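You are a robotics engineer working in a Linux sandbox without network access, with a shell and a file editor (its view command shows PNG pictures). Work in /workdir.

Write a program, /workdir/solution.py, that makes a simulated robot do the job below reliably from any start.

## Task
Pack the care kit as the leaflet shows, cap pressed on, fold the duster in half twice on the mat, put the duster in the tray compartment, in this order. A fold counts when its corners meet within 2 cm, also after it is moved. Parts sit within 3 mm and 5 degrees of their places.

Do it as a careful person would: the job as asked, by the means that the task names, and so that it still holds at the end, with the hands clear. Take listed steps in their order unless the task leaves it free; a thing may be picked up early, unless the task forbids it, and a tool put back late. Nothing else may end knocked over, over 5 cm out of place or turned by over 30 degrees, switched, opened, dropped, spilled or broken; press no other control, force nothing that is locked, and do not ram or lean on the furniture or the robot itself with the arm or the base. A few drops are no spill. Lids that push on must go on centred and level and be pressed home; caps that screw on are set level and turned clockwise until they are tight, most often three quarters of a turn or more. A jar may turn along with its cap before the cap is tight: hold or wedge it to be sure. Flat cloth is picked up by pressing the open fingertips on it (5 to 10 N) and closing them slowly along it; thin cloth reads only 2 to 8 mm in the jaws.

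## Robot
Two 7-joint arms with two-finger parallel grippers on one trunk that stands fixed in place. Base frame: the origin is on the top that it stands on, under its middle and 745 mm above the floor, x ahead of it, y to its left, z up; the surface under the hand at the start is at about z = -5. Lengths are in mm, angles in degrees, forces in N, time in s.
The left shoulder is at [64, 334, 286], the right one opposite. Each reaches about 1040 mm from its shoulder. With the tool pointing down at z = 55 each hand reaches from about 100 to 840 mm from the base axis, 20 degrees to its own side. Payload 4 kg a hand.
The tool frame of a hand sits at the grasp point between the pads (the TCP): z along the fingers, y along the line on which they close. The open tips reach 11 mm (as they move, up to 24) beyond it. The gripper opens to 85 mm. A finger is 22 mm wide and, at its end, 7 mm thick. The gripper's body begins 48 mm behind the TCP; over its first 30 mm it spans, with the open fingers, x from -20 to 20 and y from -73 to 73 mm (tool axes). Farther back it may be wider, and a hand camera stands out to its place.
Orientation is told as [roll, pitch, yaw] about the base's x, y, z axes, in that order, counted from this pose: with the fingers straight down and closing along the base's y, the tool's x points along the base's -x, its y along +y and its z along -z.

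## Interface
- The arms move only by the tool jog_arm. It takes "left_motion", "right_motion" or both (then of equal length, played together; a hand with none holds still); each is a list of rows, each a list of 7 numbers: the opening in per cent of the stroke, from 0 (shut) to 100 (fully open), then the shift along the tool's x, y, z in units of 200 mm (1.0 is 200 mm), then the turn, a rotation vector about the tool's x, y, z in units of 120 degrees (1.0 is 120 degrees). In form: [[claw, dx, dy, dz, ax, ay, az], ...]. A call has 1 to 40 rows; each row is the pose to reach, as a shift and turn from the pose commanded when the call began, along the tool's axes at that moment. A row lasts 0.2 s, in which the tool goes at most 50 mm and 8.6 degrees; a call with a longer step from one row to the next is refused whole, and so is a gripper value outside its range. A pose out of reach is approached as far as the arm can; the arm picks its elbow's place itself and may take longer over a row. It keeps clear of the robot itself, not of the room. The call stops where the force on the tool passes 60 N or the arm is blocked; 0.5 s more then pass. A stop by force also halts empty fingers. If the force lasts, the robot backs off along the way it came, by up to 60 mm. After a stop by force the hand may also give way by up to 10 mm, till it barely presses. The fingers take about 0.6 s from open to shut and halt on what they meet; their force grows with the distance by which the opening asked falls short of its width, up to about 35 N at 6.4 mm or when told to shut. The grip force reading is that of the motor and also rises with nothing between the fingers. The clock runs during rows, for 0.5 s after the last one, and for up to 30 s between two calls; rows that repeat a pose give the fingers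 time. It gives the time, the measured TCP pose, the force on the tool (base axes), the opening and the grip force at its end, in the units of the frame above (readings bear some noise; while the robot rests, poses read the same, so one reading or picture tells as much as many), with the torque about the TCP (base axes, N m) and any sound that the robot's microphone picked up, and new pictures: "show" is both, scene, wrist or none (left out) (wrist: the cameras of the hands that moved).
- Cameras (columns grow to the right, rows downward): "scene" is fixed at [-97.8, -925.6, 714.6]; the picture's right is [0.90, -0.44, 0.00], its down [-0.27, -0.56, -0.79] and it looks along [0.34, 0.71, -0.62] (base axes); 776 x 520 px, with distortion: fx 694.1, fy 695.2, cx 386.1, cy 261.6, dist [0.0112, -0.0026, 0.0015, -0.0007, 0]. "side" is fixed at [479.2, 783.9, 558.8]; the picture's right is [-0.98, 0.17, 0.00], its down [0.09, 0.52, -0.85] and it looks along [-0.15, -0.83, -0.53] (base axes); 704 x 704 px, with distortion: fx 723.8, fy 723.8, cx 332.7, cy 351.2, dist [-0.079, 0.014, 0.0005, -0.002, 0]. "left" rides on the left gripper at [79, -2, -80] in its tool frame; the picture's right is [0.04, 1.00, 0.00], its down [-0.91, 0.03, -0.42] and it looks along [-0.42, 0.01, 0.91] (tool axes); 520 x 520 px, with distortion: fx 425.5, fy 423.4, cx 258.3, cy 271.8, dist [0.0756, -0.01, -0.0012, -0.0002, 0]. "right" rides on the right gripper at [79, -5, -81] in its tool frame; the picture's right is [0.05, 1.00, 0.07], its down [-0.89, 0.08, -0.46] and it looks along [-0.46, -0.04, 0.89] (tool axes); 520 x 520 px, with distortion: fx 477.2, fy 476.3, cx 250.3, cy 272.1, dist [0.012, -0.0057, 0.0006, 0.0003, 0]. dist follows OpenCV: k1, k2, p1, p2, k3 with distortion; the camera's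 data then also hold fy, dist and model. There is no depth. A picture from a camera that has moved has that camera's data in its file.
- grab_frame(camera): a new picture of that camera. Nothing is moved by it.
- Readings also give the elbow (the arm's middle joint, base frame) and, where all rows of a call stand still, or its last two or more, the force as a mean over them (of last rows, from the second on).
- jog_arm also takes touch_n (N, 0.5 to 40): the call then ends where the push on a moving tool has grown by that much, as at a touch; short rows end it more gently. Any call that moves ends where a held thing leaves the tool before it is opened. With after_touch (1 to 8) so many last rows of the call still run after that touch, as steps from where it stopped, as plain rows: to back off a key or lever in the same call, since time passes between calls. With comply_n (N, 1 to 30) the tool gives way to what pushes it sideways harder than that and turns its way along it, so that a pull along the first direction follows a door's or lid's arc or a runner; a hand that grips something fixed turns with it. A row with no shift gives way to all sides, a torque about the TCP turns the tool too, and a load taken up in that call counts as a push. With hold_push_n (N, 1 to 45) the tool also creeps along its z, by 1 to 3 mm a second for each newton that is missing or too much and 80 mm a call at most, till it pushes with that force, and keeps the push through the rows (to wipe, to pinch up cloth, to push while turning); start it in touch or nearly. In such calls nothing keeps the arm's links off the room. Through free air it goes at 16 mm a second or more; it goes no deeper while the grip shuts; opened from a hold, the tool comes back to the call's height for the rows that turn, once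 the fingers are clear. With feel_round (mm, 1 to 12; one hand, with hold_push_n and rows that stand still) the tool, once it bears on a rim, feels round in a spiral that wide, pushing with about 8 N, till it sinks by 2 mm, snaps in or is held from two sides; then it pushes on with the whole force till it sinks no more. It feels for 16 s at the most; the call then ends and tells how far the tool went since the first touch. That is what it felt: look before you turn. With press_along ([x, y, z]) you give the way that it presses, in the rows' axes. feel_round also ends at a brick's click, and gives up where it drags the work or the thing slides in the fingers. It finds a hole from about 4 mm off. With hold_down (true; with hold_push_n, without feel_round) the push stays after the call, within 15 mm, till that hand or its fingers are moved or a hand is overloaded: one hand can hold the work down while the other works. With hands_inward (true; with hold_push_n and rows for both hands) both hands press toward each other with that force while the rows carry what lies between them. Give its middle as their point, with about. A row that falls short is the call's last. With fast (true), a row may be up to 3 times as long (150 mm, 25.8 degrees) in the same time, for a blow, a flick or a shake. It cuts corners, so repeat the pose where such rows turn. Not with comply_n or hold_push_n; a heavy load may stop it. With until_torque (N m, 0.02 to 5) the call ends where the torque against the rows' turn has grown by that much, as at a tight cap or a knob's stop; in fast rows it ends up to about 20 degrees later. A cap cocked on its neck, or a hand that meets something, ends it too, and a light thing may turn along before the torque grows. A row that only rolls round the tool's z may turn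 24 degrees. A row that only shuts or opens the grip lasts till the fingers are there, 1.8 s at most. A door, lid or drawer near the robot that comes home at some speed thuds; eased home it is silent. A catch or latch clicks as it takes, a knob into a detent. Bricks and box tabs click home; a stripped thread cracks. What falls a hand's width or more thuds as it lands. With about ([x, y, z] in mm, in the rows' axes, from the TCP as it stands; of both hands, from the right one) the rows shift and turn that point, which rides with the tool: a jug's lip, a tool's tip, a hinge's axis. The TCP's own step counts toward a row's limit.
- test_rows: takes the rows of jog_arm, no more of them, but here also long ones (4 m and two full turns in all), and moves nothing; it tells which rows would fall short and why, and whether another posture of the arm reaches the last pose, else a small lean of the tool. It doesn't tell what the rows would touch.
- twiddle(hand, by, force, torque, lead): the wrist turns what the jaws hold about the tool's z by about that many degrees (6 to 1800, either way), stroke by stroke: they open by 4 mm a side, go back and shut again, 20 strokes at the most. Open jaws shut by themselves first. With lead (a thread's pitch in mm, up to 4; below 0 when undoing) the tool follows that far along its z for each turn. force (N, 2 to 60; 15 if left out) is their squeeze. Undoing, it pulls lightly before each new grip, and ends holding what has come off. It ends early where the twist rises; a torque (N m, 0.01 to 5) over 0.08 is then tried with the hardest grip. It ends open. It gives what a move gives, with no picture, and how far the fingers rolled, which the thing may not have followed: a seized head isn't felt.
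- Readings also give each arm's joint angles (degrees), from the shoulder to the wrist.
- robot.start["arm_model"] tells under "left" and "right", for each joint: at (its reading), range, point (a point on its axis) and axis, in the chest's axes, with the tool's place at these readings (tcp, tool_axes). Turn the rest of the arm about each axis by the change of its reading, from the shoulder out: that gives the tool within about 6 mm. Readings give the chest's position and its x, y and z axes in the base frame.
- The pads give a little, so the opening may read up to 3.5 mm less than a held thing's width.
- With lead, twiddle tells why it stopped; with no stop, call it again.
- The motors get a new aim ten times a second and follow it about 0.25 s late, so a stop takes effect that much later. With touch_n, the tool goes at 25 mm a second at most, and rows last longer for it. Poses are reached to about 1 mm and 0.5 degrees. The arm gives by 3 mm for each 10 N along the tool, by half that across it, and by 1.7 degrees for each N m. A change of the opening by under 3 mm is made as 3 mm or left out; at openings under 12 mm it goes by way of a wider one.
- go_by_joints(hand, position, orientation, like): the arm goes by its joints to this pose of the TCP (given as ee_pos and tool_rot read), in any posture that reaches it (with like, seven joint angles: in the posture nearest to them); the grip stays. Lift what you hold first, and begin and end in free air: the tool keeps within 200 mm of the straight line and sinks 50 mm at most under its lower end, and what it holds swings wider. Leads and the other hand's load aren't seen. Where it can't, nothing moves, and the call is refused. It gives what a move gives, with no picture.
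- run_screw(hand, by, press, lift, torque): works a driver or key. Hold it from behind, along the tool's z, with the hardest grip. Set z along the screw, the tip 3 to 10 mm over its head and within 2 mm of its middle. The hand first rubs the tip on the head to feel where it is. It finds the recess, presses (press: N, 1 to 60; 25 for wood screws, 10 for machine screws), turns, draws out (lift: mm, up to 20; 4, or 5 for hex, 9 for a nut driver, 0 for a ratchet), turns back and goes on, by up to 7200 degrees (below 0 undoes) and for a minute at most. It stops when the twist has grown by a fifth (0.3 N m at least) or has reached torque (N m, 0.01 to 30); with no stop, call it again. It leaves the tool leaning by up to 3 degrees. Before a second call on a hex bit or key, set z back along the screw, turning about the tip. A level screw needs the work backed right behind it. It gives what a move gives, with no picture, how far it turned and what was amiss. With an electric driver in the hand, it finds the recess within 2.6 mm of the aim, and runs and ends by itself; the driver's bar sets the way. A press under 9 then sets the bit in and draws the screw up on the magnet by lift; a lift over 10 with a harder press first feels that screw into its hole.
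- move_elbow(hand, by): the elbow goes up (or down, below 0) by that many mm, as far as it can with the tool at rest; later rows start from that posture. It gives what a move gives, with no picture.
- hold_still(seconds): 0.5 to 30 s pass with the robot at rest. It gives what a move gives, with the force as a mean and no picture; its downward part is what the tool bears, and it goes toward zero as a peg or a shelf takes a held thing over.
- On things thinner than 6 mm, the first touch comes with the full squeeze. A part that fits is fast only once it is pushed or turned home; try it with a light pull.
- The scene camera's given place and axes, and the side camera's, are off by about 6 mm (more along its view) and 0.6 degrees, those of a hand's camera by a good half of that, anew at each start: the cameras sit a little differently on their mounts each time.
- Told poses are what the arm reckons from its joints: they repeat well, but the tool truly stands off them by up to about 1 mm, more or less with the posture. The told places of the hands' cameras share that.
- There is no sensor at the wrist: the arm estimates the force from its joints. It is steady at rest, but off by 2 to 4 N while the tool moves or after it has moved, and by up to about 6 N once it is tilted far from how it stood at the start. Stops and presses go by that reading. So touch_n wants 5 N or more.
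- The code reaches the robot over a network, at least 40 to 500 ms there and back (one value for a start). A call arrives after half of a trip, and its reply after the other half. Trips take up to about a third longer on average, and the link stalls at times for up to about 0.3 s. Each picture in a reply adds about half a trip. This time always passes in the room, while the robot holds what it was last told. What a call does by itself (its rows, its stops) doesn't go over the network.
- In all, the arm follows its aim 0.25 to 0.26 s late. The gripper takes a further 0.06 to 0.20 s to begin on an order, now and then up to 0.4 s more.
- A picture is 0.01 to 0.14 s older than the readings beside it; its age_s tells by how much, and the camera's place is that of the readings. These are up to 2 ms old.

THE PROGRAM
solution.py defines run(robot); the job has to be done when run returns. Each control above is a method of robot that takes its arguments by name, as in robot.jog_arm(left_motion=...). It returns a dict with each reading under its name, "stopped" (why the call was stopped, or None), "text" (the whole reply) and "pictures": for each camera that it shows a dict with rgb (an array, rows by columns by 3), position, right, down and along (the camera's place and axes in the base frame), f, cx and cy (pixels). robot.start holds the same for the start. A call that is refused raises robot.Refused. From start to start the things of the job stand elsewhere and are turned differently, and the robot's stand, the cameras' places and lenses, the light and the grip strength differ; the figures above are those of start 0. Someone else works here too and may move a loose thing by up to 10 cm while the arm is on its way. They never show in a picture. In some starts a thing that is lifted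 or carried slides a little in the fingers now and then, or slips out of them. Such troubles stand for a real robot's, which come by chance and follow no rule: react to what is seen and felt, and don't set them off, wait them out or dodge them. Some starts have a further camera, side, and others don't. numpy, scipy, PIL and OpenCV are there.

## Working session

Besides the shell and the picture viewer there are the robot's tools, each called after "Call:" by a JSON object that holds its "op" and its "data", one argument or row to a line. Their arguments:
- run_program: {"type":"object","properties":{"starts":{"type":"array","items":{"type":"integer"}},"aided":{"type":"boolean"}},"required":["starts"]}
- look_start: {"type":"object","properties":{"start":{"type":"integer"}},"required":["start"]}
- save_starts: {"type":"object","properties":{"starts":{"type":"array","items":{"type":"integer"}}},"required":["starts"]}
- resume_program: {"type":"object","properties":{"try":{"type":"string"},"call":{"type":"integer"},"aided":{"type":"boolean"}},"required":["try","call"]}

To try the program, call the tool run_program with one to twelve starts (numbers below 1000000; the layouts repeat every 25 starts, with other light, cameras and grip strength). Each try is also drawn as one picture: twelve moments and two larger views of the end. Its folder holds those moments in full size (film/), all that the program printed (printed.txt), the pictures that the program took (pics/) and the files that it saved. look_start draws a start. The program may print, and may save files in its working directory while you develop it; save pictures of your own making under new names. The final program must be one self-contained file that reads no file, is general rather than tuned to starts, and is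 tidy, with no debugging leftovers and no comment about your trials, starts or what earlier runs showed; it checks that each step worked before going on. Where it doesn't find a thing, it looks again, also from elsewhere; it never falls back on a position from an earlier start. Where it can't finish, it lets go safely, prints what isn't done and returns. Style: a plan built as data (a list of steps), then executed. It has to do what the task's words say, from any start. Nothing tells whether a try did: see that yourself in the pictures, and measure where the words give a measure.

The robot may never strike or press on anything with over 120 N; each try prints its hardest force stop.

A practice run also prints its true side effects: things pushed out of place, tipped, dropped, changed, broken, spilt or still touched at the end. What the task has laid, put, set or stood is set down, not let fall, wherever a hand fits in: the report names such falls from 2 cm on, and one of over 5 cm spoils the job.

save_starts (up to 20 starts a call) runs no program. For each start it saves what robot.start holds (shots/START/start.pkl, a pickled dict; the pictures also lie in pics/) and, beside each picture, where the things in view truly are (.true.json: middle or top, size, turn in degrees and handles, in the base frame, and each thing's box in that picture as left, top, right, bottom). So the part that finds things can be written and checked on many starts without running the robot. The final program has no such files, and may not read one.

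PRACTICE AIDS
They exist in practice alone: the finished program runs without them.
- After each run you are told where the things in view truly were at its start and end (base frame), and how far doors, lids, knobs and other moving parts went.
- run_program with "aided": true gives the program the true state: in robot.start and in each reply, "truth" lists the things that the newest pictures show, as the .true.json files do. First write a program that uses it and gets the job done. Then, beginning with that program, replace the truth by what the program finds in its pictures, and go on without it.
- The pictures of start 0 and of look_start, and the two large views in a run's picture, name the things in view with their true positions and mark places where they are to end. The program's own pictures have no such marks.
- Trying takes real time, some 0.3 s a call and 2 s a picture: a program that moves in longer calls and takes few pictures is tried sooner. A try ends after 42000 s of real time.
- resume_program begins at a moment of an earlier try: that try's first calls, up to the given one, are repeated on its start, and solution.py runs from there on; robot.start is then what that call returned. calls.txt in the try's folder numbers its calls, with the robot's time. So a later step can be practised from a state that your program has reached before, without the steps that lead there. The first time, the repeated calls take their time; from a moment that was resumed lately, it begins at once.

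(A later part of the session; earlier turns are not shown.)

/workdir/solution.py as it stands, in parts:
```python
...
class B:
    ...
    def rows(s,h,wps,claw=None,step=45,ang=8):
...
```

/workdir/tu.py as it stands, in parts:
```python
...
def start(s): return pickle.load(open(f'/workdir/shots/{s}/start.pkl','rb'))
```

```bash
cd /workdir/runs/003_start0; ls . pics | head -80; cut -c1-330 printed.txt | head -45; head -5 calls.txt | cut -c1-300; cat > /workdir/mont.py <<'E'
import sys
from PIL import Image,ImageDraw
def mont(out,files,cols=3,w=520,h=None):
    ims=[Image.open(f).convert('RGB') for f in files]
    h=h or int(w*ims[0].size[1]/ims[0].size[0])
    M=Image.new('RGB',(cols*w,h*((len(ims)+cols-1)//cols)))
    for i,(im,f) in enumerate(zip(ims,files)):
        k=min(w/im.size[0],h/im.size[1]); im=im.resize((int(im.size[0]*k),int(im.size[1]*k)),Image.LANCZOS)
        ImageDraw.Draw(im).text((3,3),f.replace('runs/','').replace('pics/','')[-32:],fill='red'); M.paste(im,(w*(i%cols),h*(i//cols)))
    M.save(out)
if __name__=='__main__': mont('/workdir/v/m.png',sys.argv[3:],int(sys.argv[1]),int(sys.argv[2]))
E
python3 -c "
from PIL import Image
import glob
f=sorted(glob.glob('pics/*_left.png'));print(f)
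f=[x for x in f if '000' not in x]
M=Image.new('RGB',(1500,1500))
for i,k in enumerate([1,2,4,3]): M.paste(Image.open(f[k]).rotate(180).resize((750,750),Image.LANCZOS),(750*(i%2),750*(i//2)))
M.save('/workdir/v/m.png')
"
```

```text
.:
calls.txt
film
film.png
pics
printed.txt
solution.py

pics:
000_left.json
000_left.png
000_right.json
000_right.png
000_scene.json
000_scene.png
000_side.json
000_side.png
001_left.json
001_left.png
002_left.json
002_left.png
003_left.json
003_left.png
004_left.json
004_left.png
006_left.json
006_left.png
007_left.json
007_left.png
008_left.json
008_left.png
010_right.json
010_right.png
011_right.json
011_right.png
013_right.json
013_right.png
014_right.json
014_right.png
015_right.json
015_right.png
017_right.json
017_right.png
018_right.json
018_right.png
018_scene.json
018_scene.png
020_right.json
020_right.png
['Refused', 'start']
t1.6 left aim [420.7 -58.1 319.1] at [420.6, -57.9, 318.9] [1.7, -33.1, 2.6] F [0.3, 0.3, -0.7] gap 85.2 0.2 q [67.3, 20.9, 4.1, 87.8, 33.3, 62.9, 100.0]  
t3.2 left aim [584.4  61.5 289. ] at [584.9, 61.1, 288.9] [1.6, -33.0, 2.6] F [0.8, -0.7, 0.2] gap 85.2 0.0 q [43.7, 23.4, 7.6, 89.8, 27.0, 45.1, 124.0]  
t4.8 left aim [ 604.4 -148.5  289. ] at [604.0, -148.6, 289.1] [1.9, -33.0, 2.6] F [0.3, 0.2, 0.3] gap 85.2 0.1 q [55.0, 47.2, 6.2, 47.1, 24.7, 69.0, 119.8]  
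t6.1 left aim [ 544.4 -148.5  179. ] at [544.4, -148.8, 179.7] [1.2, -33.6, 2.5] F [1.0, 0.0, 0.0] gap 85.2 0.1 q [61.9, 46.0, 8.8, 70.7, 30.2, 50.5, 103.7]  
t7.9 left aim [524.4  61.5 179. ] at [524.3, 61.2, 178.0] [1.6, -32.9, 2.6] F [1.3, -0.6, -0.3] gap 85.2 0.0 q [55.7, 27.2, 16.7, 108.8, 37.9, 27.0, 103.2]  
t: 7.9
left_ee_pos: [524.3, 61.2, 178.0]
left_tool_rot: [1.6, -32.9, 2.6]
left_force: [1.3, -0.6, -0.3]
left_torque: [0.09, -0.01, 0.13]
left_finger_gap: 85.2
left_finger_force: 0.0
left_joint angles: [55.7, 27.2, 16.7, 108.8, 37.9, 27.0, 103.2]
left_elbow: [173.9, 173.0, 658.9]
right_ee_pos: [399.6, -443.2, 330.7]
right_tool_rot: [-0.1, -0.1, 0.0]
right_force: [0.1, 0.4, 0.0]
right_torque: [-0.04, 0.06, 0.03]
right_finger_gap: 85.2
right_finger_force: 0.2
right_joint angles: [32.2, 9.3, 60.1, 96.3, -8.1, 79.0, -150.8]
right_elbow: [126.0, -298.0, 700.2]
left joints allow a turn about the tool's z of: [90.0, -360.0]
chest position: [0.0, 0.2, 286.0]
chest axes: [[1.0, 0.0001, 0.0], [-0.0001, 1.0, 0.0], [0.0, 0.0, 1.0]]
dict_keys(['stopped', 'text', 't', 'left_ee_pos', 'left_tool_rot', 'left_force', 'left_torque', 'left_finger_gap', 'left_finger_force', 'left_joint angles', 'left_elbow', 'right_ee_pos', 'right_tool_rot', 'right_force', 'right_torque', 'right_finger_gap', 'right_finger_force', 'right_joint angles', 'right_elbow', "left joints al
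t10.1 left aim [380 150 450] at [379.3, 150.8, 449.7] [-0.2, -0.2, -0.1] F [0.0, -0.8, -1.1] gap 85.2 0.0 q [30.1, 7.5, 1.3, 72.2, -0.2, 100.1, 151.3]  
t11.3 left aim [389.5 145.  377.3] at [390.4, 145.3, 378.0] [-0.4, 19.8, -1.9] F [-0.1, -1.4, -0.7] gap 85.2 0.0 q [26.3, 22.1, 5.4, 69.1, -9.2, 107.4, 159.5]  
t14.0 right aim [ 433.6 -159.   316.2] at [433.8, -159.0, 316.1] [2.8, 27.1, 4.7] F [1.5, 0.2, 1.2] gap 85.2 0.1 q [40.9, 37.7, 46.4, 66.4, -26.7, 113.2, -175.3]  
t16.3 right aim [ 333.6 -173.   156.2] at [333.1, -173.2, 157.5] [2.4, 27.5, 4.5] F [1.8, -0.4, 0.9] gap 85.2 0.0 q [52.9, 38.1, 50.4, 103.8, -29.8, 82.4, -165.5]  
t17.9 right aim [ 278.6 -182.2  157.2] at [278.6, -182.4, 156.4] [4.3, -0.6, 5.3] F [-0.5, 0.4, 0.8] gap 85.2 0.1 q [94.1, 13.2, 76.6, 134.8, -25.2, 43.4, -174.0]  
t20.2 right aim [ 405.  -412.8  366.2] at [404.9, -413.6, 366.2] [2.7, 27.5, -3.4] F [1.0, 0.2, 1.3] gap 85.2 0.0 q [21.4, 35.6, 66.3, 69.8, -17.6, 117.4, -142.1]  
t21.9 right aim [ 453.9 -393.8  161.1] at [454.3, -393.7, 160.7] [4.4, -7.4, -3.0] F [-2.1, 1.0, 0.0] gap 85.2 0.1 q [38.7, 39.1, 80.6, 116.5, -53.3, 64.3, -116.5]  
t23.5 right aim [ 305.6 -550.8  146.1] at [305.7, -551.3, 146.5] [4.4, -1.0, -2.8] F [0.6, 0.6, 1.3] gap 85.2 0.0 q [7.2, 35.9, 78.1, 121.2, -43.4, 62.8, -88.5]  
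t24.7 right aim [ 341 -558   40] at [339.9, -557.4, 39.2] [0.3, 0.5, -0.1] F [-0.4, 1.2, 0.5] gap 85.2 0.0 q [2.2, 49.0, 62.6, 123.3, -61.2, 49.6, -80.4]  
t26.2 right aim [ 341 -558  200] at [340.8, -557.3, 200.0] [-0.3, -0.5, -0.1] F [0.2, 0.5, 0.8] gap 85.2 0.1 q [17.3, 33.8, 84.5, 113.3, -37.2, 67.4, -98.1]  
t28.8 right aim [ 355.  -520.6  182.8] at [355.1, -521.1, 183.0] [5.4, -17.3, 77.0] F [0.1, 0.3, 0.4] gap 85.2 0.1 q [-8.0, 30.2, 52.0, 105.6, -32.4, 75.5, -28.9]  
t31.5 right aim [ 341 -458  250] at [341.2, -457.4, 250.2] [0.0, -0.3, 0.1] F [-1.1, 0.5, 0.0] gap 85.2 0.2 q [48.9, 24.0, 98.9, 115.4, -25.5, 70.2, -119.9]  
[134, -371, 5] 0 {'stopped': None, 'text': 'right hand would fall short: row 2, 3 (row 2: joint 4 at its end (1 is at the shoulder); short by 92.0 mm and 0.0 degrees; no clear posture reaches the last pose from here; it does with the tool turned by [21.0, 21.0, 0.0] degrees about the base axes)', 'right hand would fall short': '
[134, -371, 5] 90 {'stopped': None, 'text': 'right hand would fall short: row 2, 3 (row 2: joint 4 at its end (1 is at the shoulder); short by 88.0 mm and 0.0 degrees; no clear posture reaches the last pose from here)', 'right hand would fall short': 'row 2, 3 (row 2: joint 4 at its end (1 is at the shoulder); short by 88.0 mm a
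[134, -371, 5] -90 {'stopped': None, 'text': "right hand would fall short: row 2, 3 (row 2: the arm would meet the robot's body; short by 100.0 mm and 0.0 degrees; no clear posture reaches the last pose from here)", 'right hand would fall short': "row 2, 3 (row 2: the arm would meet the robot's body; short by 100.0 mm and 0.0 de
[134, -371, 5] 170 {'stopped': None, 'text': 'right hand would fall short: row 2, 3 (row 2: joint 4 at its end (1 is at the shoulder); short by 89.0 mm and 0.0 degrees; no clear posture reaches the last pose from here; it does with the tool turned by [5.0, 30.0, 0.0] degrees about the base axes)', 'right hand would fall short': 
[134, -371, 5] -170 {'stopped': None, 'text': 'right hand would fall short: row 1, 2, 3 (row 1: joint 6, 7 at its end (1 is at the shoulder); short by 1.0 mm and 64.0 degrees; no clear posture reaches the last pose from here; it does with the tool turned by [17.0, 25.0, 0.0] degrees about the base axes)', 'right hand would fall 
[86, -409, 5] 0 {'stopped': None, 'text': 'right hand would fall short: row 2, 3 (row 2: joint 4 at its end (1 is at the shoulder); short by 107.0 mm and 0.0 degrees; no clear posture reaches the last pose from here)', 'right hand would fall short': 'row 2, 3 (row 2: joint 4 at its end (1 is at the shoulder); short by 107.0 mm a
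1 1.6 s jog_arm
2 3.2 s jog_arm
3 4.8 s jog_arm
4 6.1 s jog_arm
5 7.9 s jog_arm
['pics/000_left.png', 'pics/001_left.png', 'pics/002_left.png', 'pics/003_left.png', 'pics/004_left.png', 'pics/006_left.png', 'pics/007_left.png', 'pics/008_left.png']
```

View /workdir/v/m.png

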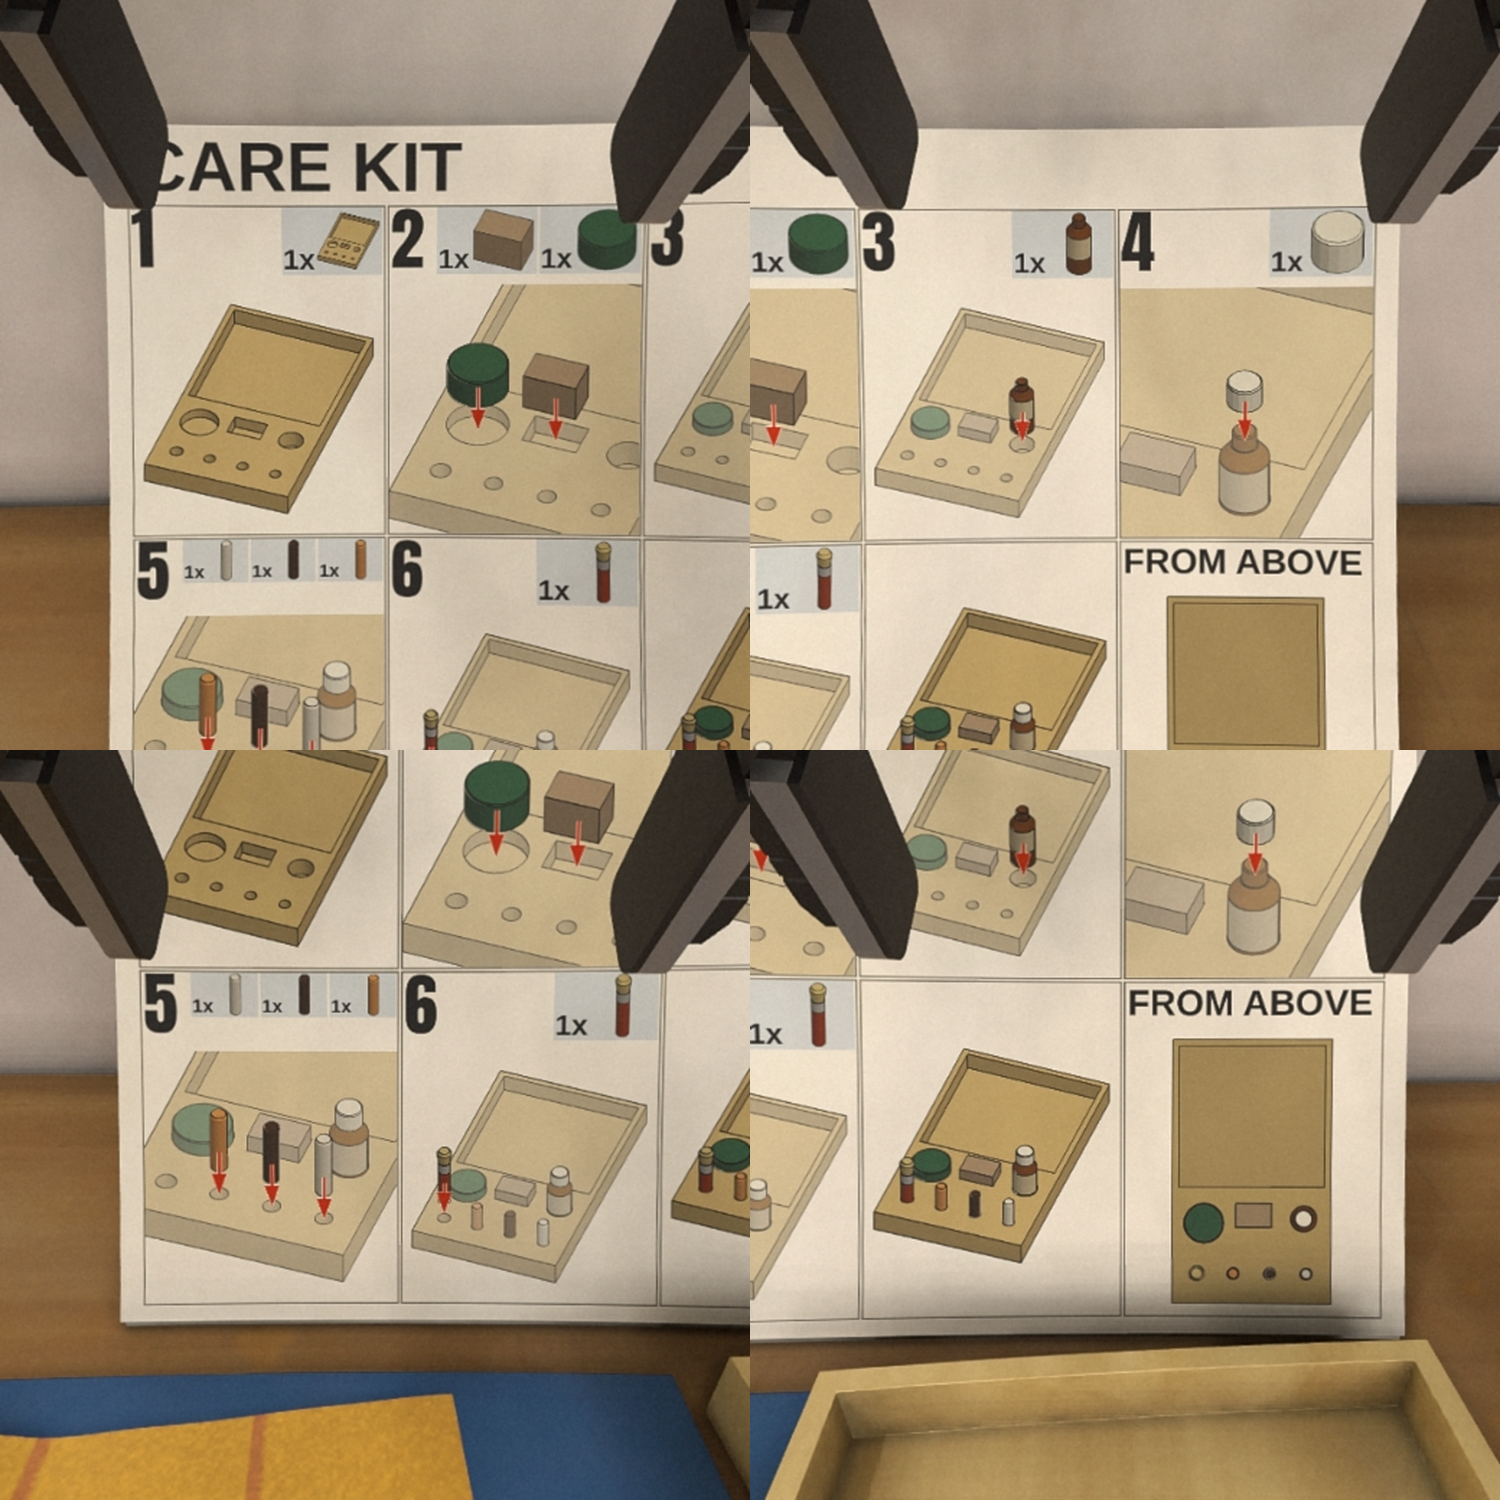

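```bash
cd /workdir; python3 mont.py 3 620 runs/003_start0/pics/{008_left,010_right,011_right,013_right,014_right,015_right,017_right,018_right,020_right}.png
```

```text
(no output)
```

View /workdir/v/m.png

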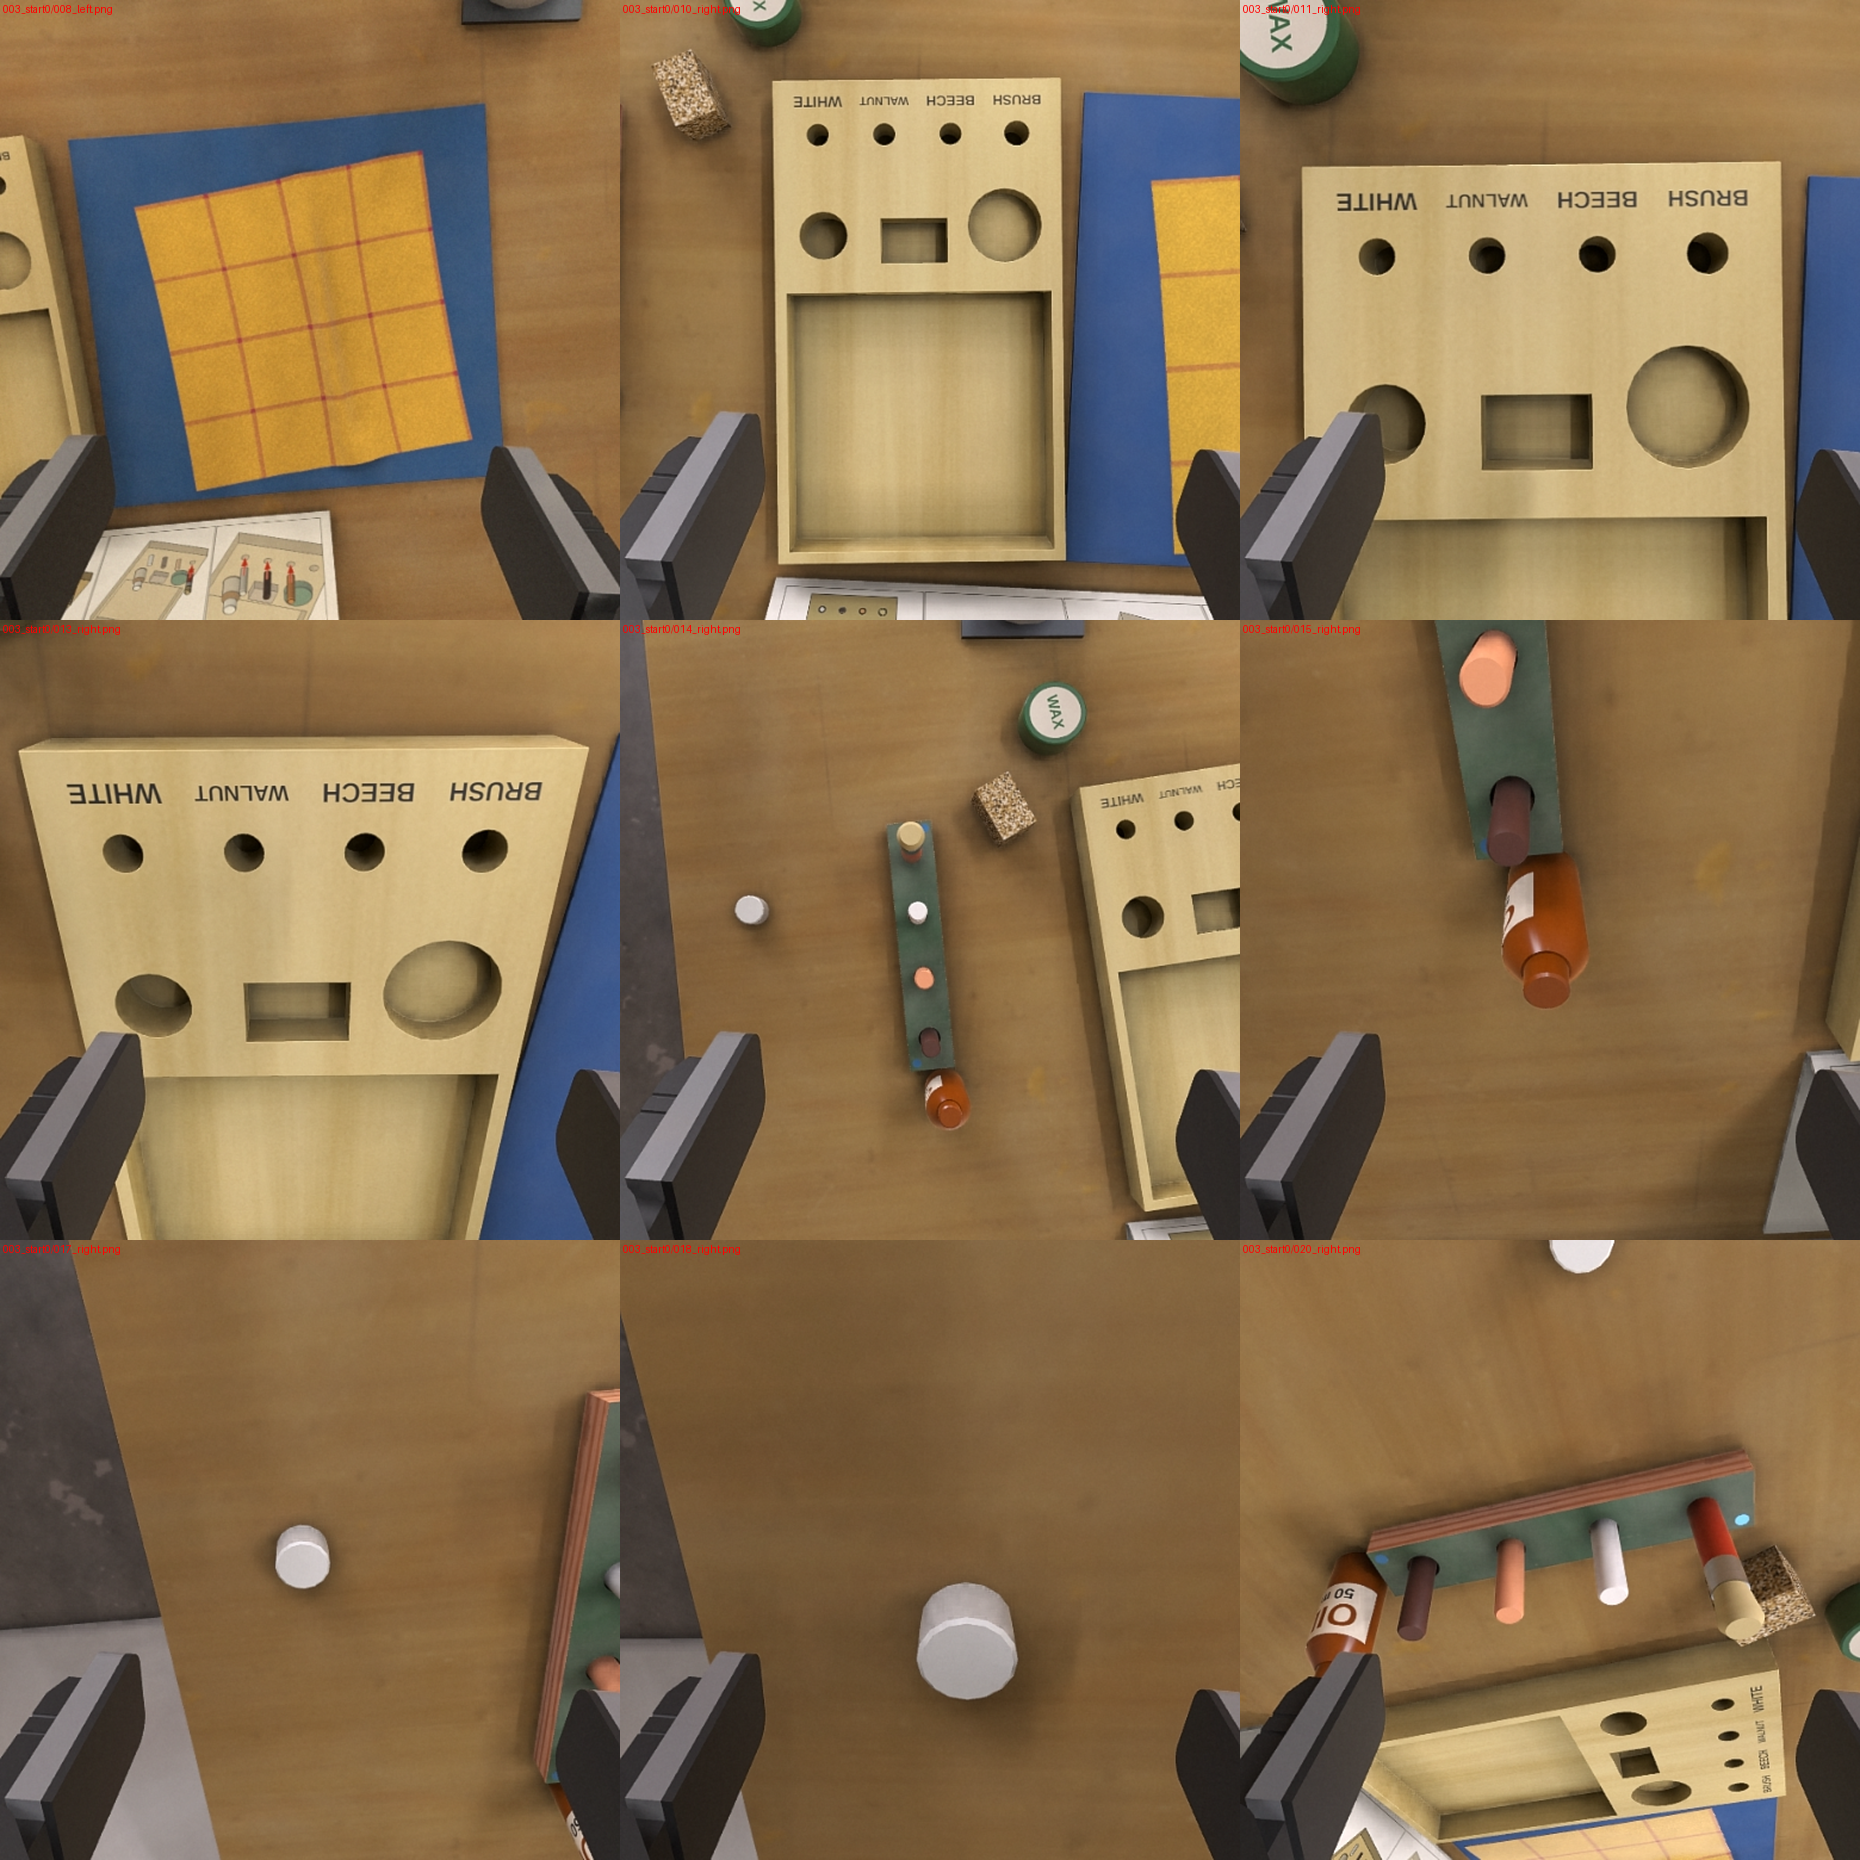

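```bash
cd /workdir; cat > dev/base1.py <<'E'
import numpy as np, cv2, pickle
from scipy.spatial.transform import Rotation as Rot
DOWN=np.diag([-1.,1.,-1.])
def rpy(r): return Rot.from_euler('xyz',r,degrees=True).as_matrix()@DOWN
def unit(v): v=np.array(v,float); return v/np.linalg.norm(v)
def lean(az,t):
    "wrist leans toward azimuth az by t degrees"
    a=np.radians(az); return Rot.from_rotvec(np.radians(t)*np.array([-np.sin(a),np.cos(a),0])).as_matrix()
def tip(g): return np.sqrt(57.1**2-(g/2-5)**2)-32.6
def azi(v): return np.degrees(np.arctan2(v[1],v[0]))
class B:
    def __init__(s,robot):
        s.r=robot; s.last=robot.start
        s.claw={h:(robot.start[h+'_finger_gap']/.852 if robot.start[h+'_finger_force']<3 else 0) for h in('left','right')}
        s.claw={h:min(100,max(0,v)) for h,v in s.claw.items()}
        s.cmd={h:s.pose(h) for h in('left','right')}; s.n=0
    def pose(s,h): return np.array(s.last[h+'_ee_pos']),rpy(s.last[h+'_tool_rot'])
    def log(s,hs):
        L=s.last; s.n+=1
        extra=[l for l in L['text'].split('\n') if not l.startswith(('left_','right_','chest','t:','picture')) and 'joints allow' not in l]
        for h in hs: print('#%d t%.1f'%(s.n,L['t']),h[0],'aim',np.round(s.cmd[h][0],1),'at',L[h+'_ee_pos'],L[h+'_tool_rot'],'F',L[h+'_force'],'gap',L[h+'_finger_gap'],L[h+'_finger_force'],'q',[round(x) for x in L[h+'_joint angles']],L['stopped'] or '',extra or '')
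    def go(s,paths,step=45,ang=8,hold=0,n=1,**k):
        "paths: {hand:[(p,R[,gap]),...]}"
        hs=list(paths); rows={h:[] for h in hs}
        cur={h:(*s.cmd[h],s.claw[h]) for h in hs}
        for j in range(len(paths[hs[0]])):
            m=n; seg={}
            for h in hs:
                w=paths[h][j]; p,R,c=cur[h]
                q=np.array(w[0],float) if w[0] is not None else p; Q=w[1] if w[1] is not None else R; d=min(100,w[2]/.85) if len(w)>2 else c
                rv=Rot.from_matrix(R.T@Q).as_rotvec(); seg[h]=(q,Q,d,rv)
                m=int(max(m,np.ceil(np.linalg.norm(q-p)/step),np.ceil(np.degrees(np.linalg.norm(rv))/ang)))
            for h in hs:
                p,R,c=cur[h]; q,Q,d,rv=seg[h]
                for i in range(1,m+1): rows[h].append((p+(q-p)*i/m,R@Rot.from_rotvec(rv*i/m).as_matrix(),c+(d-c)*i/m))
                cur[h]=(q,Q,d)
        for h in hs: rows[h]+=[rows[h][-1]]*hold
        N=len(rows[hs[0]]); show=k.pop('show',None)
        for a in range(0,N,40):
            arg={}
            for h in hs:
                p0,R0=s.cmd[h]
                arg[h+'_motion']=[[float(np.clip(c,0,100)),*map(float,R0.T@(p-p0)/200),*map(float,Rot.from_matrix(R0.T@R).as_rotvec(degrees=True)/120)] for p,R,c in rows[h][a:a+40]]
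                p,R,c=rows[h][a:a+40][-1]; s.cmd[h]=(p,R); s.claw[h]=c
            if show and a+40>=N: arg['show']=show
            s.last=s.r.jog_arm(**arg,**k); s.log(hs)
            if s.last['stopped'] or 'hold_push_n' in k or 'comply_n' in k:
                for h in hs: s.cmd[h]=s.pose(h)
            if s.last['stopped']: break
        return s.last
    def duster(s,cam='side'):
        r=s.r.grab_frame(camera=cam); s.n+=1
        for t in r['truth']:
            if t['name']=='duster': print('  duster',t['own_corners'],'top',t['top_z'],'open',t['lies_open']); return np.array(t['own_corners'])
E
cat dev/base1.py > solution.py; cat >> solution.py <<'E'
def run(robot):
    b=B(robot)
    NL,NR,FR,FL=b.duster()
    u=unit(NL+NR-FL-FR); v=unit(FL-FR); Z=np.array([0,0,1.])
    yaw=azi(-u)+90
    G=30; ins=20; side=18
    a={'left':FL+u*ins-v*side,'right':FR+u*ins+v*side}
    e={'left':NL-u*ins-v*side,'right':NR-u*ins+v*side}
    R0={h:lean(azi(u),0)@rpy([0,0,yaw]) for h in a}
    R1={h:lean(azi(-u),25)@rpy([0,0,yaw]) for h in a}
    T=lambda p,R,g=0:(p-R[:,2]*tip(g),R,g)
    b.go({'left':[T(a['left']+Z*100,R0['left'],G)]})
    b.go({'right':[([400,-100,300],R0['right']),T(a['right']+Z*100,R0['right'],G)]})
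    b.go({h:[T(a[h]+Z*8,R0[h],G)] for h in a},hold=2,show='wrist')
    b.go({h:[(None,None)] for h in a},hold=8,hold_push_n=7)
    b.go({h:[(None,None,0)] for h in a},n=10,hold=3,hold_push_n=7,show='wrist')
    b.duster()
    def arc(h,f):
        th=np.pi*f; L=np.linalg.norm(e[h]-a[h])
        return T(a[h]+(e[h]-a[h])*(1-np.cos(th))/2+Z*(0.85*L/2*np.sin(th)+12*f),lean(azi(-u),25*f)@rpy([0,0,yaw]))
    b.go({h:[arc(h,f) for f in np.linspace(0,.25,6)[1:]] for h in a},step=20,show='wrist'); b.duster()
    b.go({h:[arc(h,f) for f in np.linspace(.25,.6,7)[1:]] for h in a},step=20); b.duster()
    b.go({h:[arc(h,f) for f in np.linspace(.6,1,8)[1:]] for h in a},step=20,show='wrist'); b.duster()
    b.go({h:[(None,None,30)] for h in a},n=4,hold=2,show='wrist'); b.duster()
    b.go({h:[(b.cmd[h][0]+Z*120,None)] for h in a},step=20,show='wrist'); b.duster()
E
```

```text
(no output)
```

Call:
{"op": "run_program", "data": {
  "starts": [0],
  "aided": true
}}

```text
start 0: the program ran to its end; ended at 32 s after 17 calls; force stops 0; side effects: none; picture: runs/004_start0/film.png
truly, at the start (base frame, mm): small wax tin middle [188.0, -312.0, 9.0], turned 12.0 degrees; cork block middle [263.0, -353.0, 12.0], turned -151.0 degrees; oil bottle middle [489.0, -401.0, 37.0], turned 14.0 degrees; wax brush middle [296.0, -426.0, 44.0], turned -85.0 degrees; beech wax stick middle [396.0, -418.0, 29.0], turned -85.0 degrees; walnut wax stick middle [446.0, -413.0, 29.0], turned -85.0 degrees; white wax stick middle [346.0, -422.0, 29.0], turned -85.0 degrees; bottle cap middle [341.0, -558.0, 4.0], turned 50.0 degrees; duster middle [384.0, 146.0, 0.0], its own corners [[222.0, 251.0, -1.0], [274.0, -15.0, -1.0], [547.0, 39.0, -1.0], [495.0, 305.0,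 -1.0]], 99% lying open; mat top [373.0, 133.0, -2.0], turned -85.0 degrees; tray compartment top [469.0, -162.0, 1.0], turned -82.0 degrees; wooden tray middle [400.0, -171.0, 10.0], turned -82.0 degrees; leaflet middle [680.0, -34.0, 128.0], turned -85.0 degrees
truly, at the end (base frame, mm): small wax tin middle [188.0, -312.0, 9.0], turned 12.0 degrees; cork block middle [263.0, -353.0, 12.0], turned -151.0 degrees; oil bottle middle [489.0, -401.0, 37.0], turned 14.0 degrees; wax brush middle [296.0, -426.0, 44.0], turned -85.0 degrees; beech wax stick middle [396.0, -418.0, 29.0], turned -85.0 degrees; walnut wax stick middle [446.0, -413.0, 29.0], turned -85.0 degrees; white wax stick middle [346.0, -422.0, 29.0], turned -85.0 degrees; bottle cap middle [341.0, -558.0, 4.0], turned 50.0 degrees; duster middle [387.0, 146.0, -1.0], its own corners [[225.0, 255.0, -1.0], [277.0, -16.0, -1.0], [548.0, 39.0, -1.0], [497.0, 304.0, -1.0]], 99% lying open; mat top [373.0, 133.0, -2.0], turned -85.0 degrees; tray compartment top [469.0, -162.0, 1.0], turned -82.0 degrees; wooden tray middle [400.0, -171.0, 10.0], turned -82.0 degrees; leaflet middle [680.0, -34.0, 128.0], turned -85.0 degrees
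 [496.0, 303.0, -1.0]] top 10.0 open 0.99
#8 t21.5 l aim [447.2 277.2  97.7] at [471.4, 282.6, 56.4] [2.8, 0.1, 101.3] F [0.3, -0.5, -1.3] gap 0.0 28.1 q [19, 37, 20, 110, -20, 39, 92] stopped in row 3 (left hand): the held thing left the tool; the commanded pose is now the measured one ['stopped in row 3 (left hand): the held thing left the tool; the commanded pose is now the measured one']
#8 t21.5 r aim [492.3  46.5  97.7] at [516.4, 51.5, 56.6] [2.8, 0.1, 101.1] F [0.0, 0.0, 0.3] gap 0.4 0.0 q [50, 55, 22, 68, -22, 63, -104] stopped in row 3 (left hand): the held thing left the tool; the commanded pose is now the measured one ['stopped in row 3 (left hand): the held thing left the tool; the commanded pose is now the measured one']
  duster [[225.0, 255.0, -1.0], [277.0, -16.0, -1.0], [548.0, 39.0, -1.0], [497.0, 304.0, -1.0]] top 10.0 open 0.99
#10 t25.1 l aim [332.  254.4 126. ] at [331.7, 254.9, 125.7] [14.8, 0.2, 101.1] F [-0.2, -1.5, -0.8] gap 0.0 27.9 q [26, 23, 21, 120, -16, 53, 85]  
#10 t25.1 r aim [377.1  23.7 126. ] at [376.4, 24.0, 126.1] [14.9, -0.2, 101.1] F [1.1, 0.7, 0.1] gap 0.4 0.1 q [54, 42, 20, 83, -21, 72, -107]  
  duster [[225.0, 255.0, -1.0], [277.0, -16.0, -1.0], [548.0, 39.0, -1.0], [497.0, 304.0, -1.0]] top 10.0 open 0.99
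#12 t27.5 l aim [255.1 239.2  33. ] at [254.8, 239.4, 32.7] [25.0, 0.0, 101.0] F [-0.3, -1.1, -1.1] gap 0.0 27.7 q [22, 38, 14, 129, -26, 41, 94]  
#12 t27.5 r aim [300.2   8.5  33. ] at [299.9, 8.2, 32.6] [24.9, 0.0, 101.2] F [1.9, -0.5, 0.5] gap 0.4 0.1 q [54, 50, 15, 92, -27, 64, -103]  
  duster [[225.0, 255.0, -1.0], [277.0, -16.0, -1.0], [548.0, 39.0, -1.0], [497.0, 304.0, -1.0]] top 10.0 open 0.99
#14 t29.8 l aim [255.1 239.2  33. ] at [254.7, 239.4, 32.7] [24.9, 0.1, 101.0] F [-0.2, -0.9, -1.2] gap 29.6 0.2 q [22, 38, 14, 130, -26, 41, 94]  
#14 t29.8 r aim [300.2   8.5  33. ] at [299.8, 8.1, 32.7] [24.9, 0.0, 101.2] F [1.8, -0.6, 0.7] gap 30.0 0.0 q [54, 50, 15, 92, -27, 64, -103]  
  duster [[225.0, 255.0, -1.0], [277.0, -16.0, -1.0], [548.0, 39.0, -1.0], [497.0, 304.0, -1.0]] top 10.0 open 0.99
#16 t31.7 l aim [255.1 239.2 153. ] at [255.1, 238.9, 153.6] [24.8, 0.1, 101.0] F [0.5, -0.2, -2.2] gap 29.6 0.0 q [27, 19, 20, 124, -16, 63, 82]  
#16 t31.7 r aim [300.2   8.5 153. ] at [300.6, 8.2, 153.8] [24.7, 0.0, 101.2] F [1.2, -0.3, -0.1] gap 30.0 0.0 q [55, 39, 18, 88, -23, 79, -109]  
  duster [[225.0, 255.0, -1.0], [277.0, -16.0, -1.0], [548.0, 39.0, -1.0], [497.0, 304.0, -1.0]] top 10.0 open 0.99
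```

```bash
cd /workdir; d=$(ls -d runs/* | tail -1); ls $d/pics/*.png
```

```text
runs/004_start0/pics/000_left.png
runs/004_start0/pics/000_right.png
runs/004_start0/pics/000_scene.png
runs/004_start0/pics/000_side.png
runs/004_start0/pics/001_side.png
runs/004_start0/pics/005_left.png
runs/004_start0/pics/005_right.png
runs/004_start0/pics/007_left.png
runs/004_start0/pics/007_right.png
runs/004_start0/pics/009_side.png
runs/004_start0/pics/010_left.png
runs/004_start0/pics/010_right.png
runs/004_start0/pics/011_side.png
runs/004_start0/pics/013_side.png
runs/004_start0/pics/014_left.png
runs/004_start0/pics/014_right.png
runs/004_start0/pics/016_side.png
runs/004_start0/pics/017_left.png
runs/004_start0/pics/017_right.png
runs/004_start0/pics/018_side.png
runs/004_start0/pics/019_left.png
runs/004_start0/pics/019_right.png
runs/004_start0/pics/020_side.png
```

```bash
cd /workdir; d=$(ls -d runs/* | tail -1); head -12 $d/printed.txt | cut -c1-400; python3 mont.py 3 500 $d/pics/{005_left,005_right,009_side,007_left,007_right,011_side}.png
```

```text
  duster [[222.0, 251.0, -1.0], [274.0, -15.0, -1.0], [547.0, 39.0, -1.0], [495.0, 305.0, -1.0]] top 12.0 open 0.99
#2 t3.4 l aim [478.8 283.5 122.6] at [478.8, 283.7, 122.2] [0.1, 0.2, 101.4] F [0.4, -0.3, -0.6] gap 29.6 0.2 q [23, 30, 24, 108, -17, 46, 88]  
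#3 t7.8 r aim [523.9  52.8 122.6] at [524.2, 52.9, 122.1] [0.2, 0.0, 101.1] F [-0.2, 0.2, -0.1] gap 29.6 0.0 q [51, 50, 24, 66, -20, 68, -106]  
#4 t9.3 l aim [478.8 283.5  30.6] at [478.7, 283.7, 31.1] [0.1, 0.2, 101.3] F [0.2, 0.0, -1.4] gap 29.6 0.1 q [19, 40, 19, 112, -23, 32, 94]  
#4 t9.3 r aim [523.9  52.8  30.6] at [523.6, 52.5, 30.5] [0.0, 0.1, 101.2] F [0.9, -1.0, 0.6] gap 29.6 0.0 q [50, 57, 22, 71, -22, 56, -104]  
#5 t11.8 l aim [478.8 283.5  30.6] at [478.8, 283.6, 23.0] [0.1, 0.2, 101.3] F [-0.5, -0.4, 6.8] gap 30.0 0.4 q [19, 41, 18, 112, -24, 31, 95]  
#5 t11.8 r aim [523.9  52.8  30.6] at [524.7, 52.8, 23.2] [0.0, 0.0, 101.2] F [-1.3, -1.5, 7.4] gap 30.0 0.7 q [50, 57, 22, 71, -22, 56, -104]  
#6 t20.3 l aim [478.8 283.6  23. ] at [479.6, 283.1, 23.5] [-0.1, 0.0, 101.2] F [-0.4, -1.3, 8.2] gap 0.0 28.2 q [19, 41, 18, 112, -23, 31, 94]  
#6 t20.3 r aim [524.7  52.8  23.2] at [524.6, 53.2, 23.7] [-0.1, 0.0, 101.1] F [-1.3, 0.1, 7.1] gap 0.8 1.4 q [50, 57, 22, 71, -22, 56, -104]  
  duster [[225.0, 255.0, -1.0], [277.0, -16.0, -1.0], [545.0, 38.0, -1.0], [496.0, 303.0, -1.0]] top 10.0 open 0.99
#8 t21.5 l aim [447.2 277.2  97.7] at [471.4, 282.6, 56.4] [2.8, 0.1, 101.3] F [0.3, -0.5, -1.3] gap 0.0 28.1 q [19, 37, 20, 110, -20, 39, 92] stopped in row 3 (left hand): the held thing left the tool; the commanded pose is now the measured one ['stopped in row 3 (left hand): the held thing left the tool; the commanded pose is now the measured one']
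#8 t21.5 r aim [492.3  46.5  97.7] at [516.4, 51.5, 56.6] [2.8, 0.1, 101.1] F [0.0, 0.0, 0.3] gap 0.4 0.0 q [50, 55, 22, 68, -22, 63, -104] stopped in row 3 (left hand): the held thing left the tool; the commanded pose is now the measured one ['stopped in row 3 (left hand): the held thing left the tool; the commanded pose is now the measured one']
```

View /workdir/v/m.png

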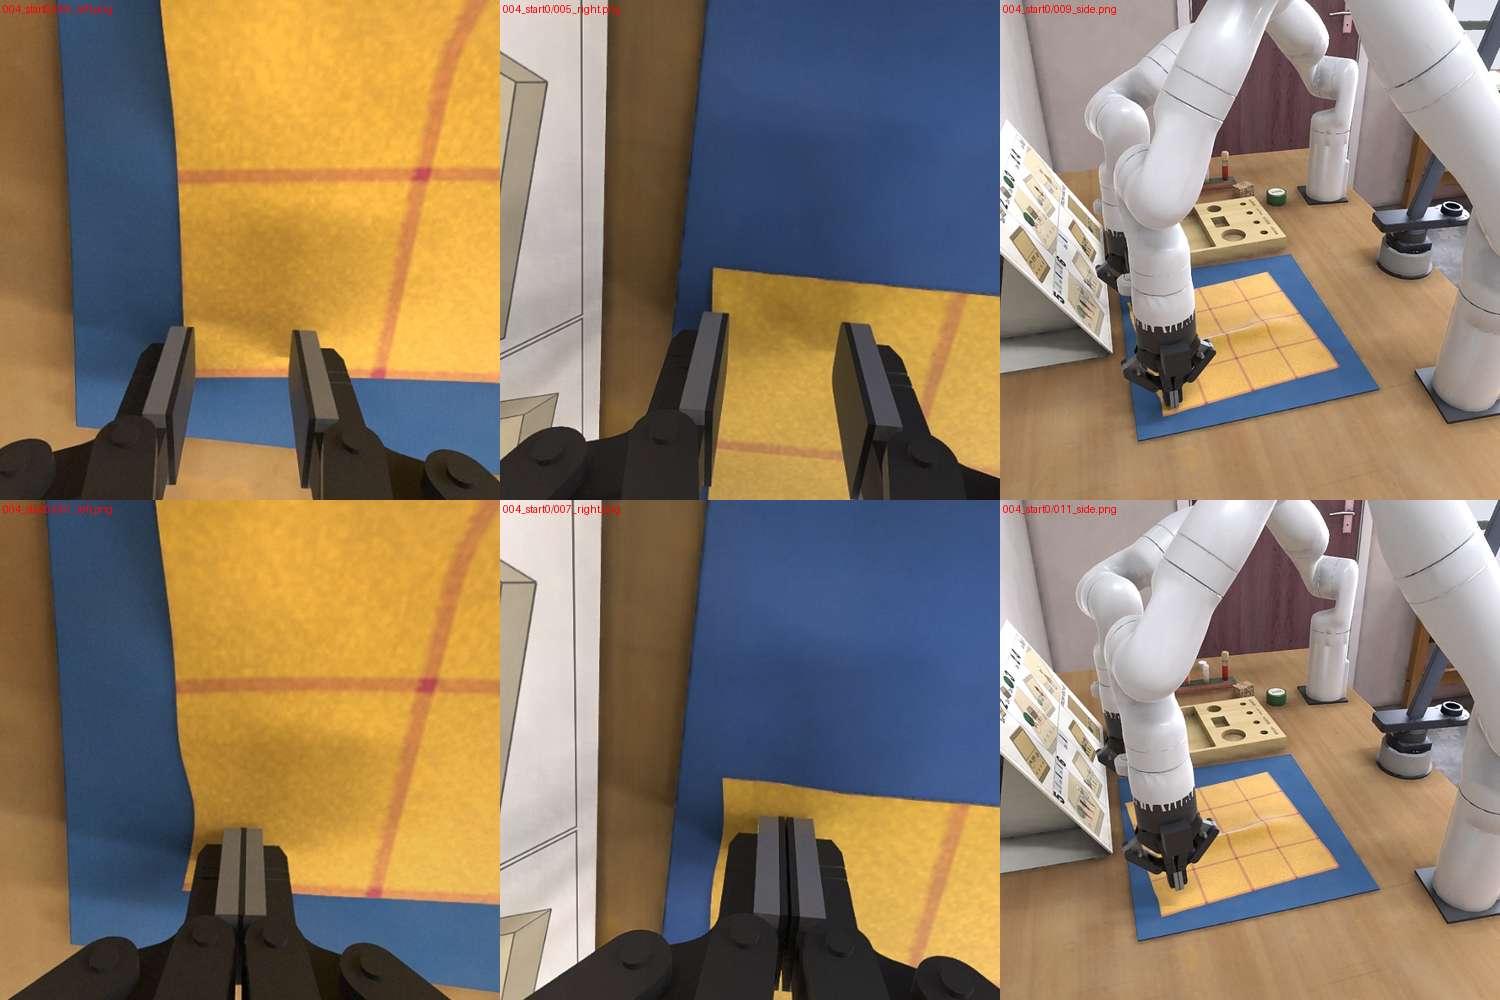

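```bash
cd /workdir; cat dev/base1.py > solution.py; cat >> solution.py <<'E'
def run(robot):
    b=B(robot)
    first=True
    for G,ins in ((45,27),(60,35),(80,45)):
        NL,NR,FR,FL=b.duster()
        u=unit(NL+NR-FL-FR); v=unit(FL-FR); Z=np.array([0,0,1.])
        yaw=azi(-u)+90; side=18
        a={'left':FL+u*ins-v*side,'right':FR+unit(u+v)*(ins+12)}
        for h in a: a[h][2]=-1
        R0={'left':rpy([0,0,yaw]),'right':rpy([0,0,yaw-45])}
        T=lambda p,R,g=0:(p-R[:,2]*tip(g),R,g)
        if first:
            b.go({'left':[T(a['left']+Z*100,R0['left'],G)]})
            b.go({'right':[([400,-100,300],R0['right']),T(a['right']+Z*100,R0['right'],G)]}); first=False
        else: b.go({h:[T(a[h]+Z*40,R0[h],G)] for h in a})
        b.go({h:[T(a[h]+Z*8,R0[h],G)] for h in a})
        b.go({h:[(None,None)] for h in a},hold=6,hold_push_n=7)
        b.go({h:[(None,None,0)] for h in a},n=10,hold=3,hold_push_n=7,show='wrist')
        b.go({h:[(b.cmd[h][0]+Z*50+u*10,None)] for h in a},step=10,show='wrist'); b.duster()
        b.go({h:[T(a[h]+Z*5,R0[h],0)] for h in a},step=10)
        b.go({h:[T(a[h]+Z*1,R0[h],G)] for h in a},n=6)
        b.go({h:[T(a[h]+Z*40,R0[h],G)] for h in a})
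E
```

```text
(no output)
```

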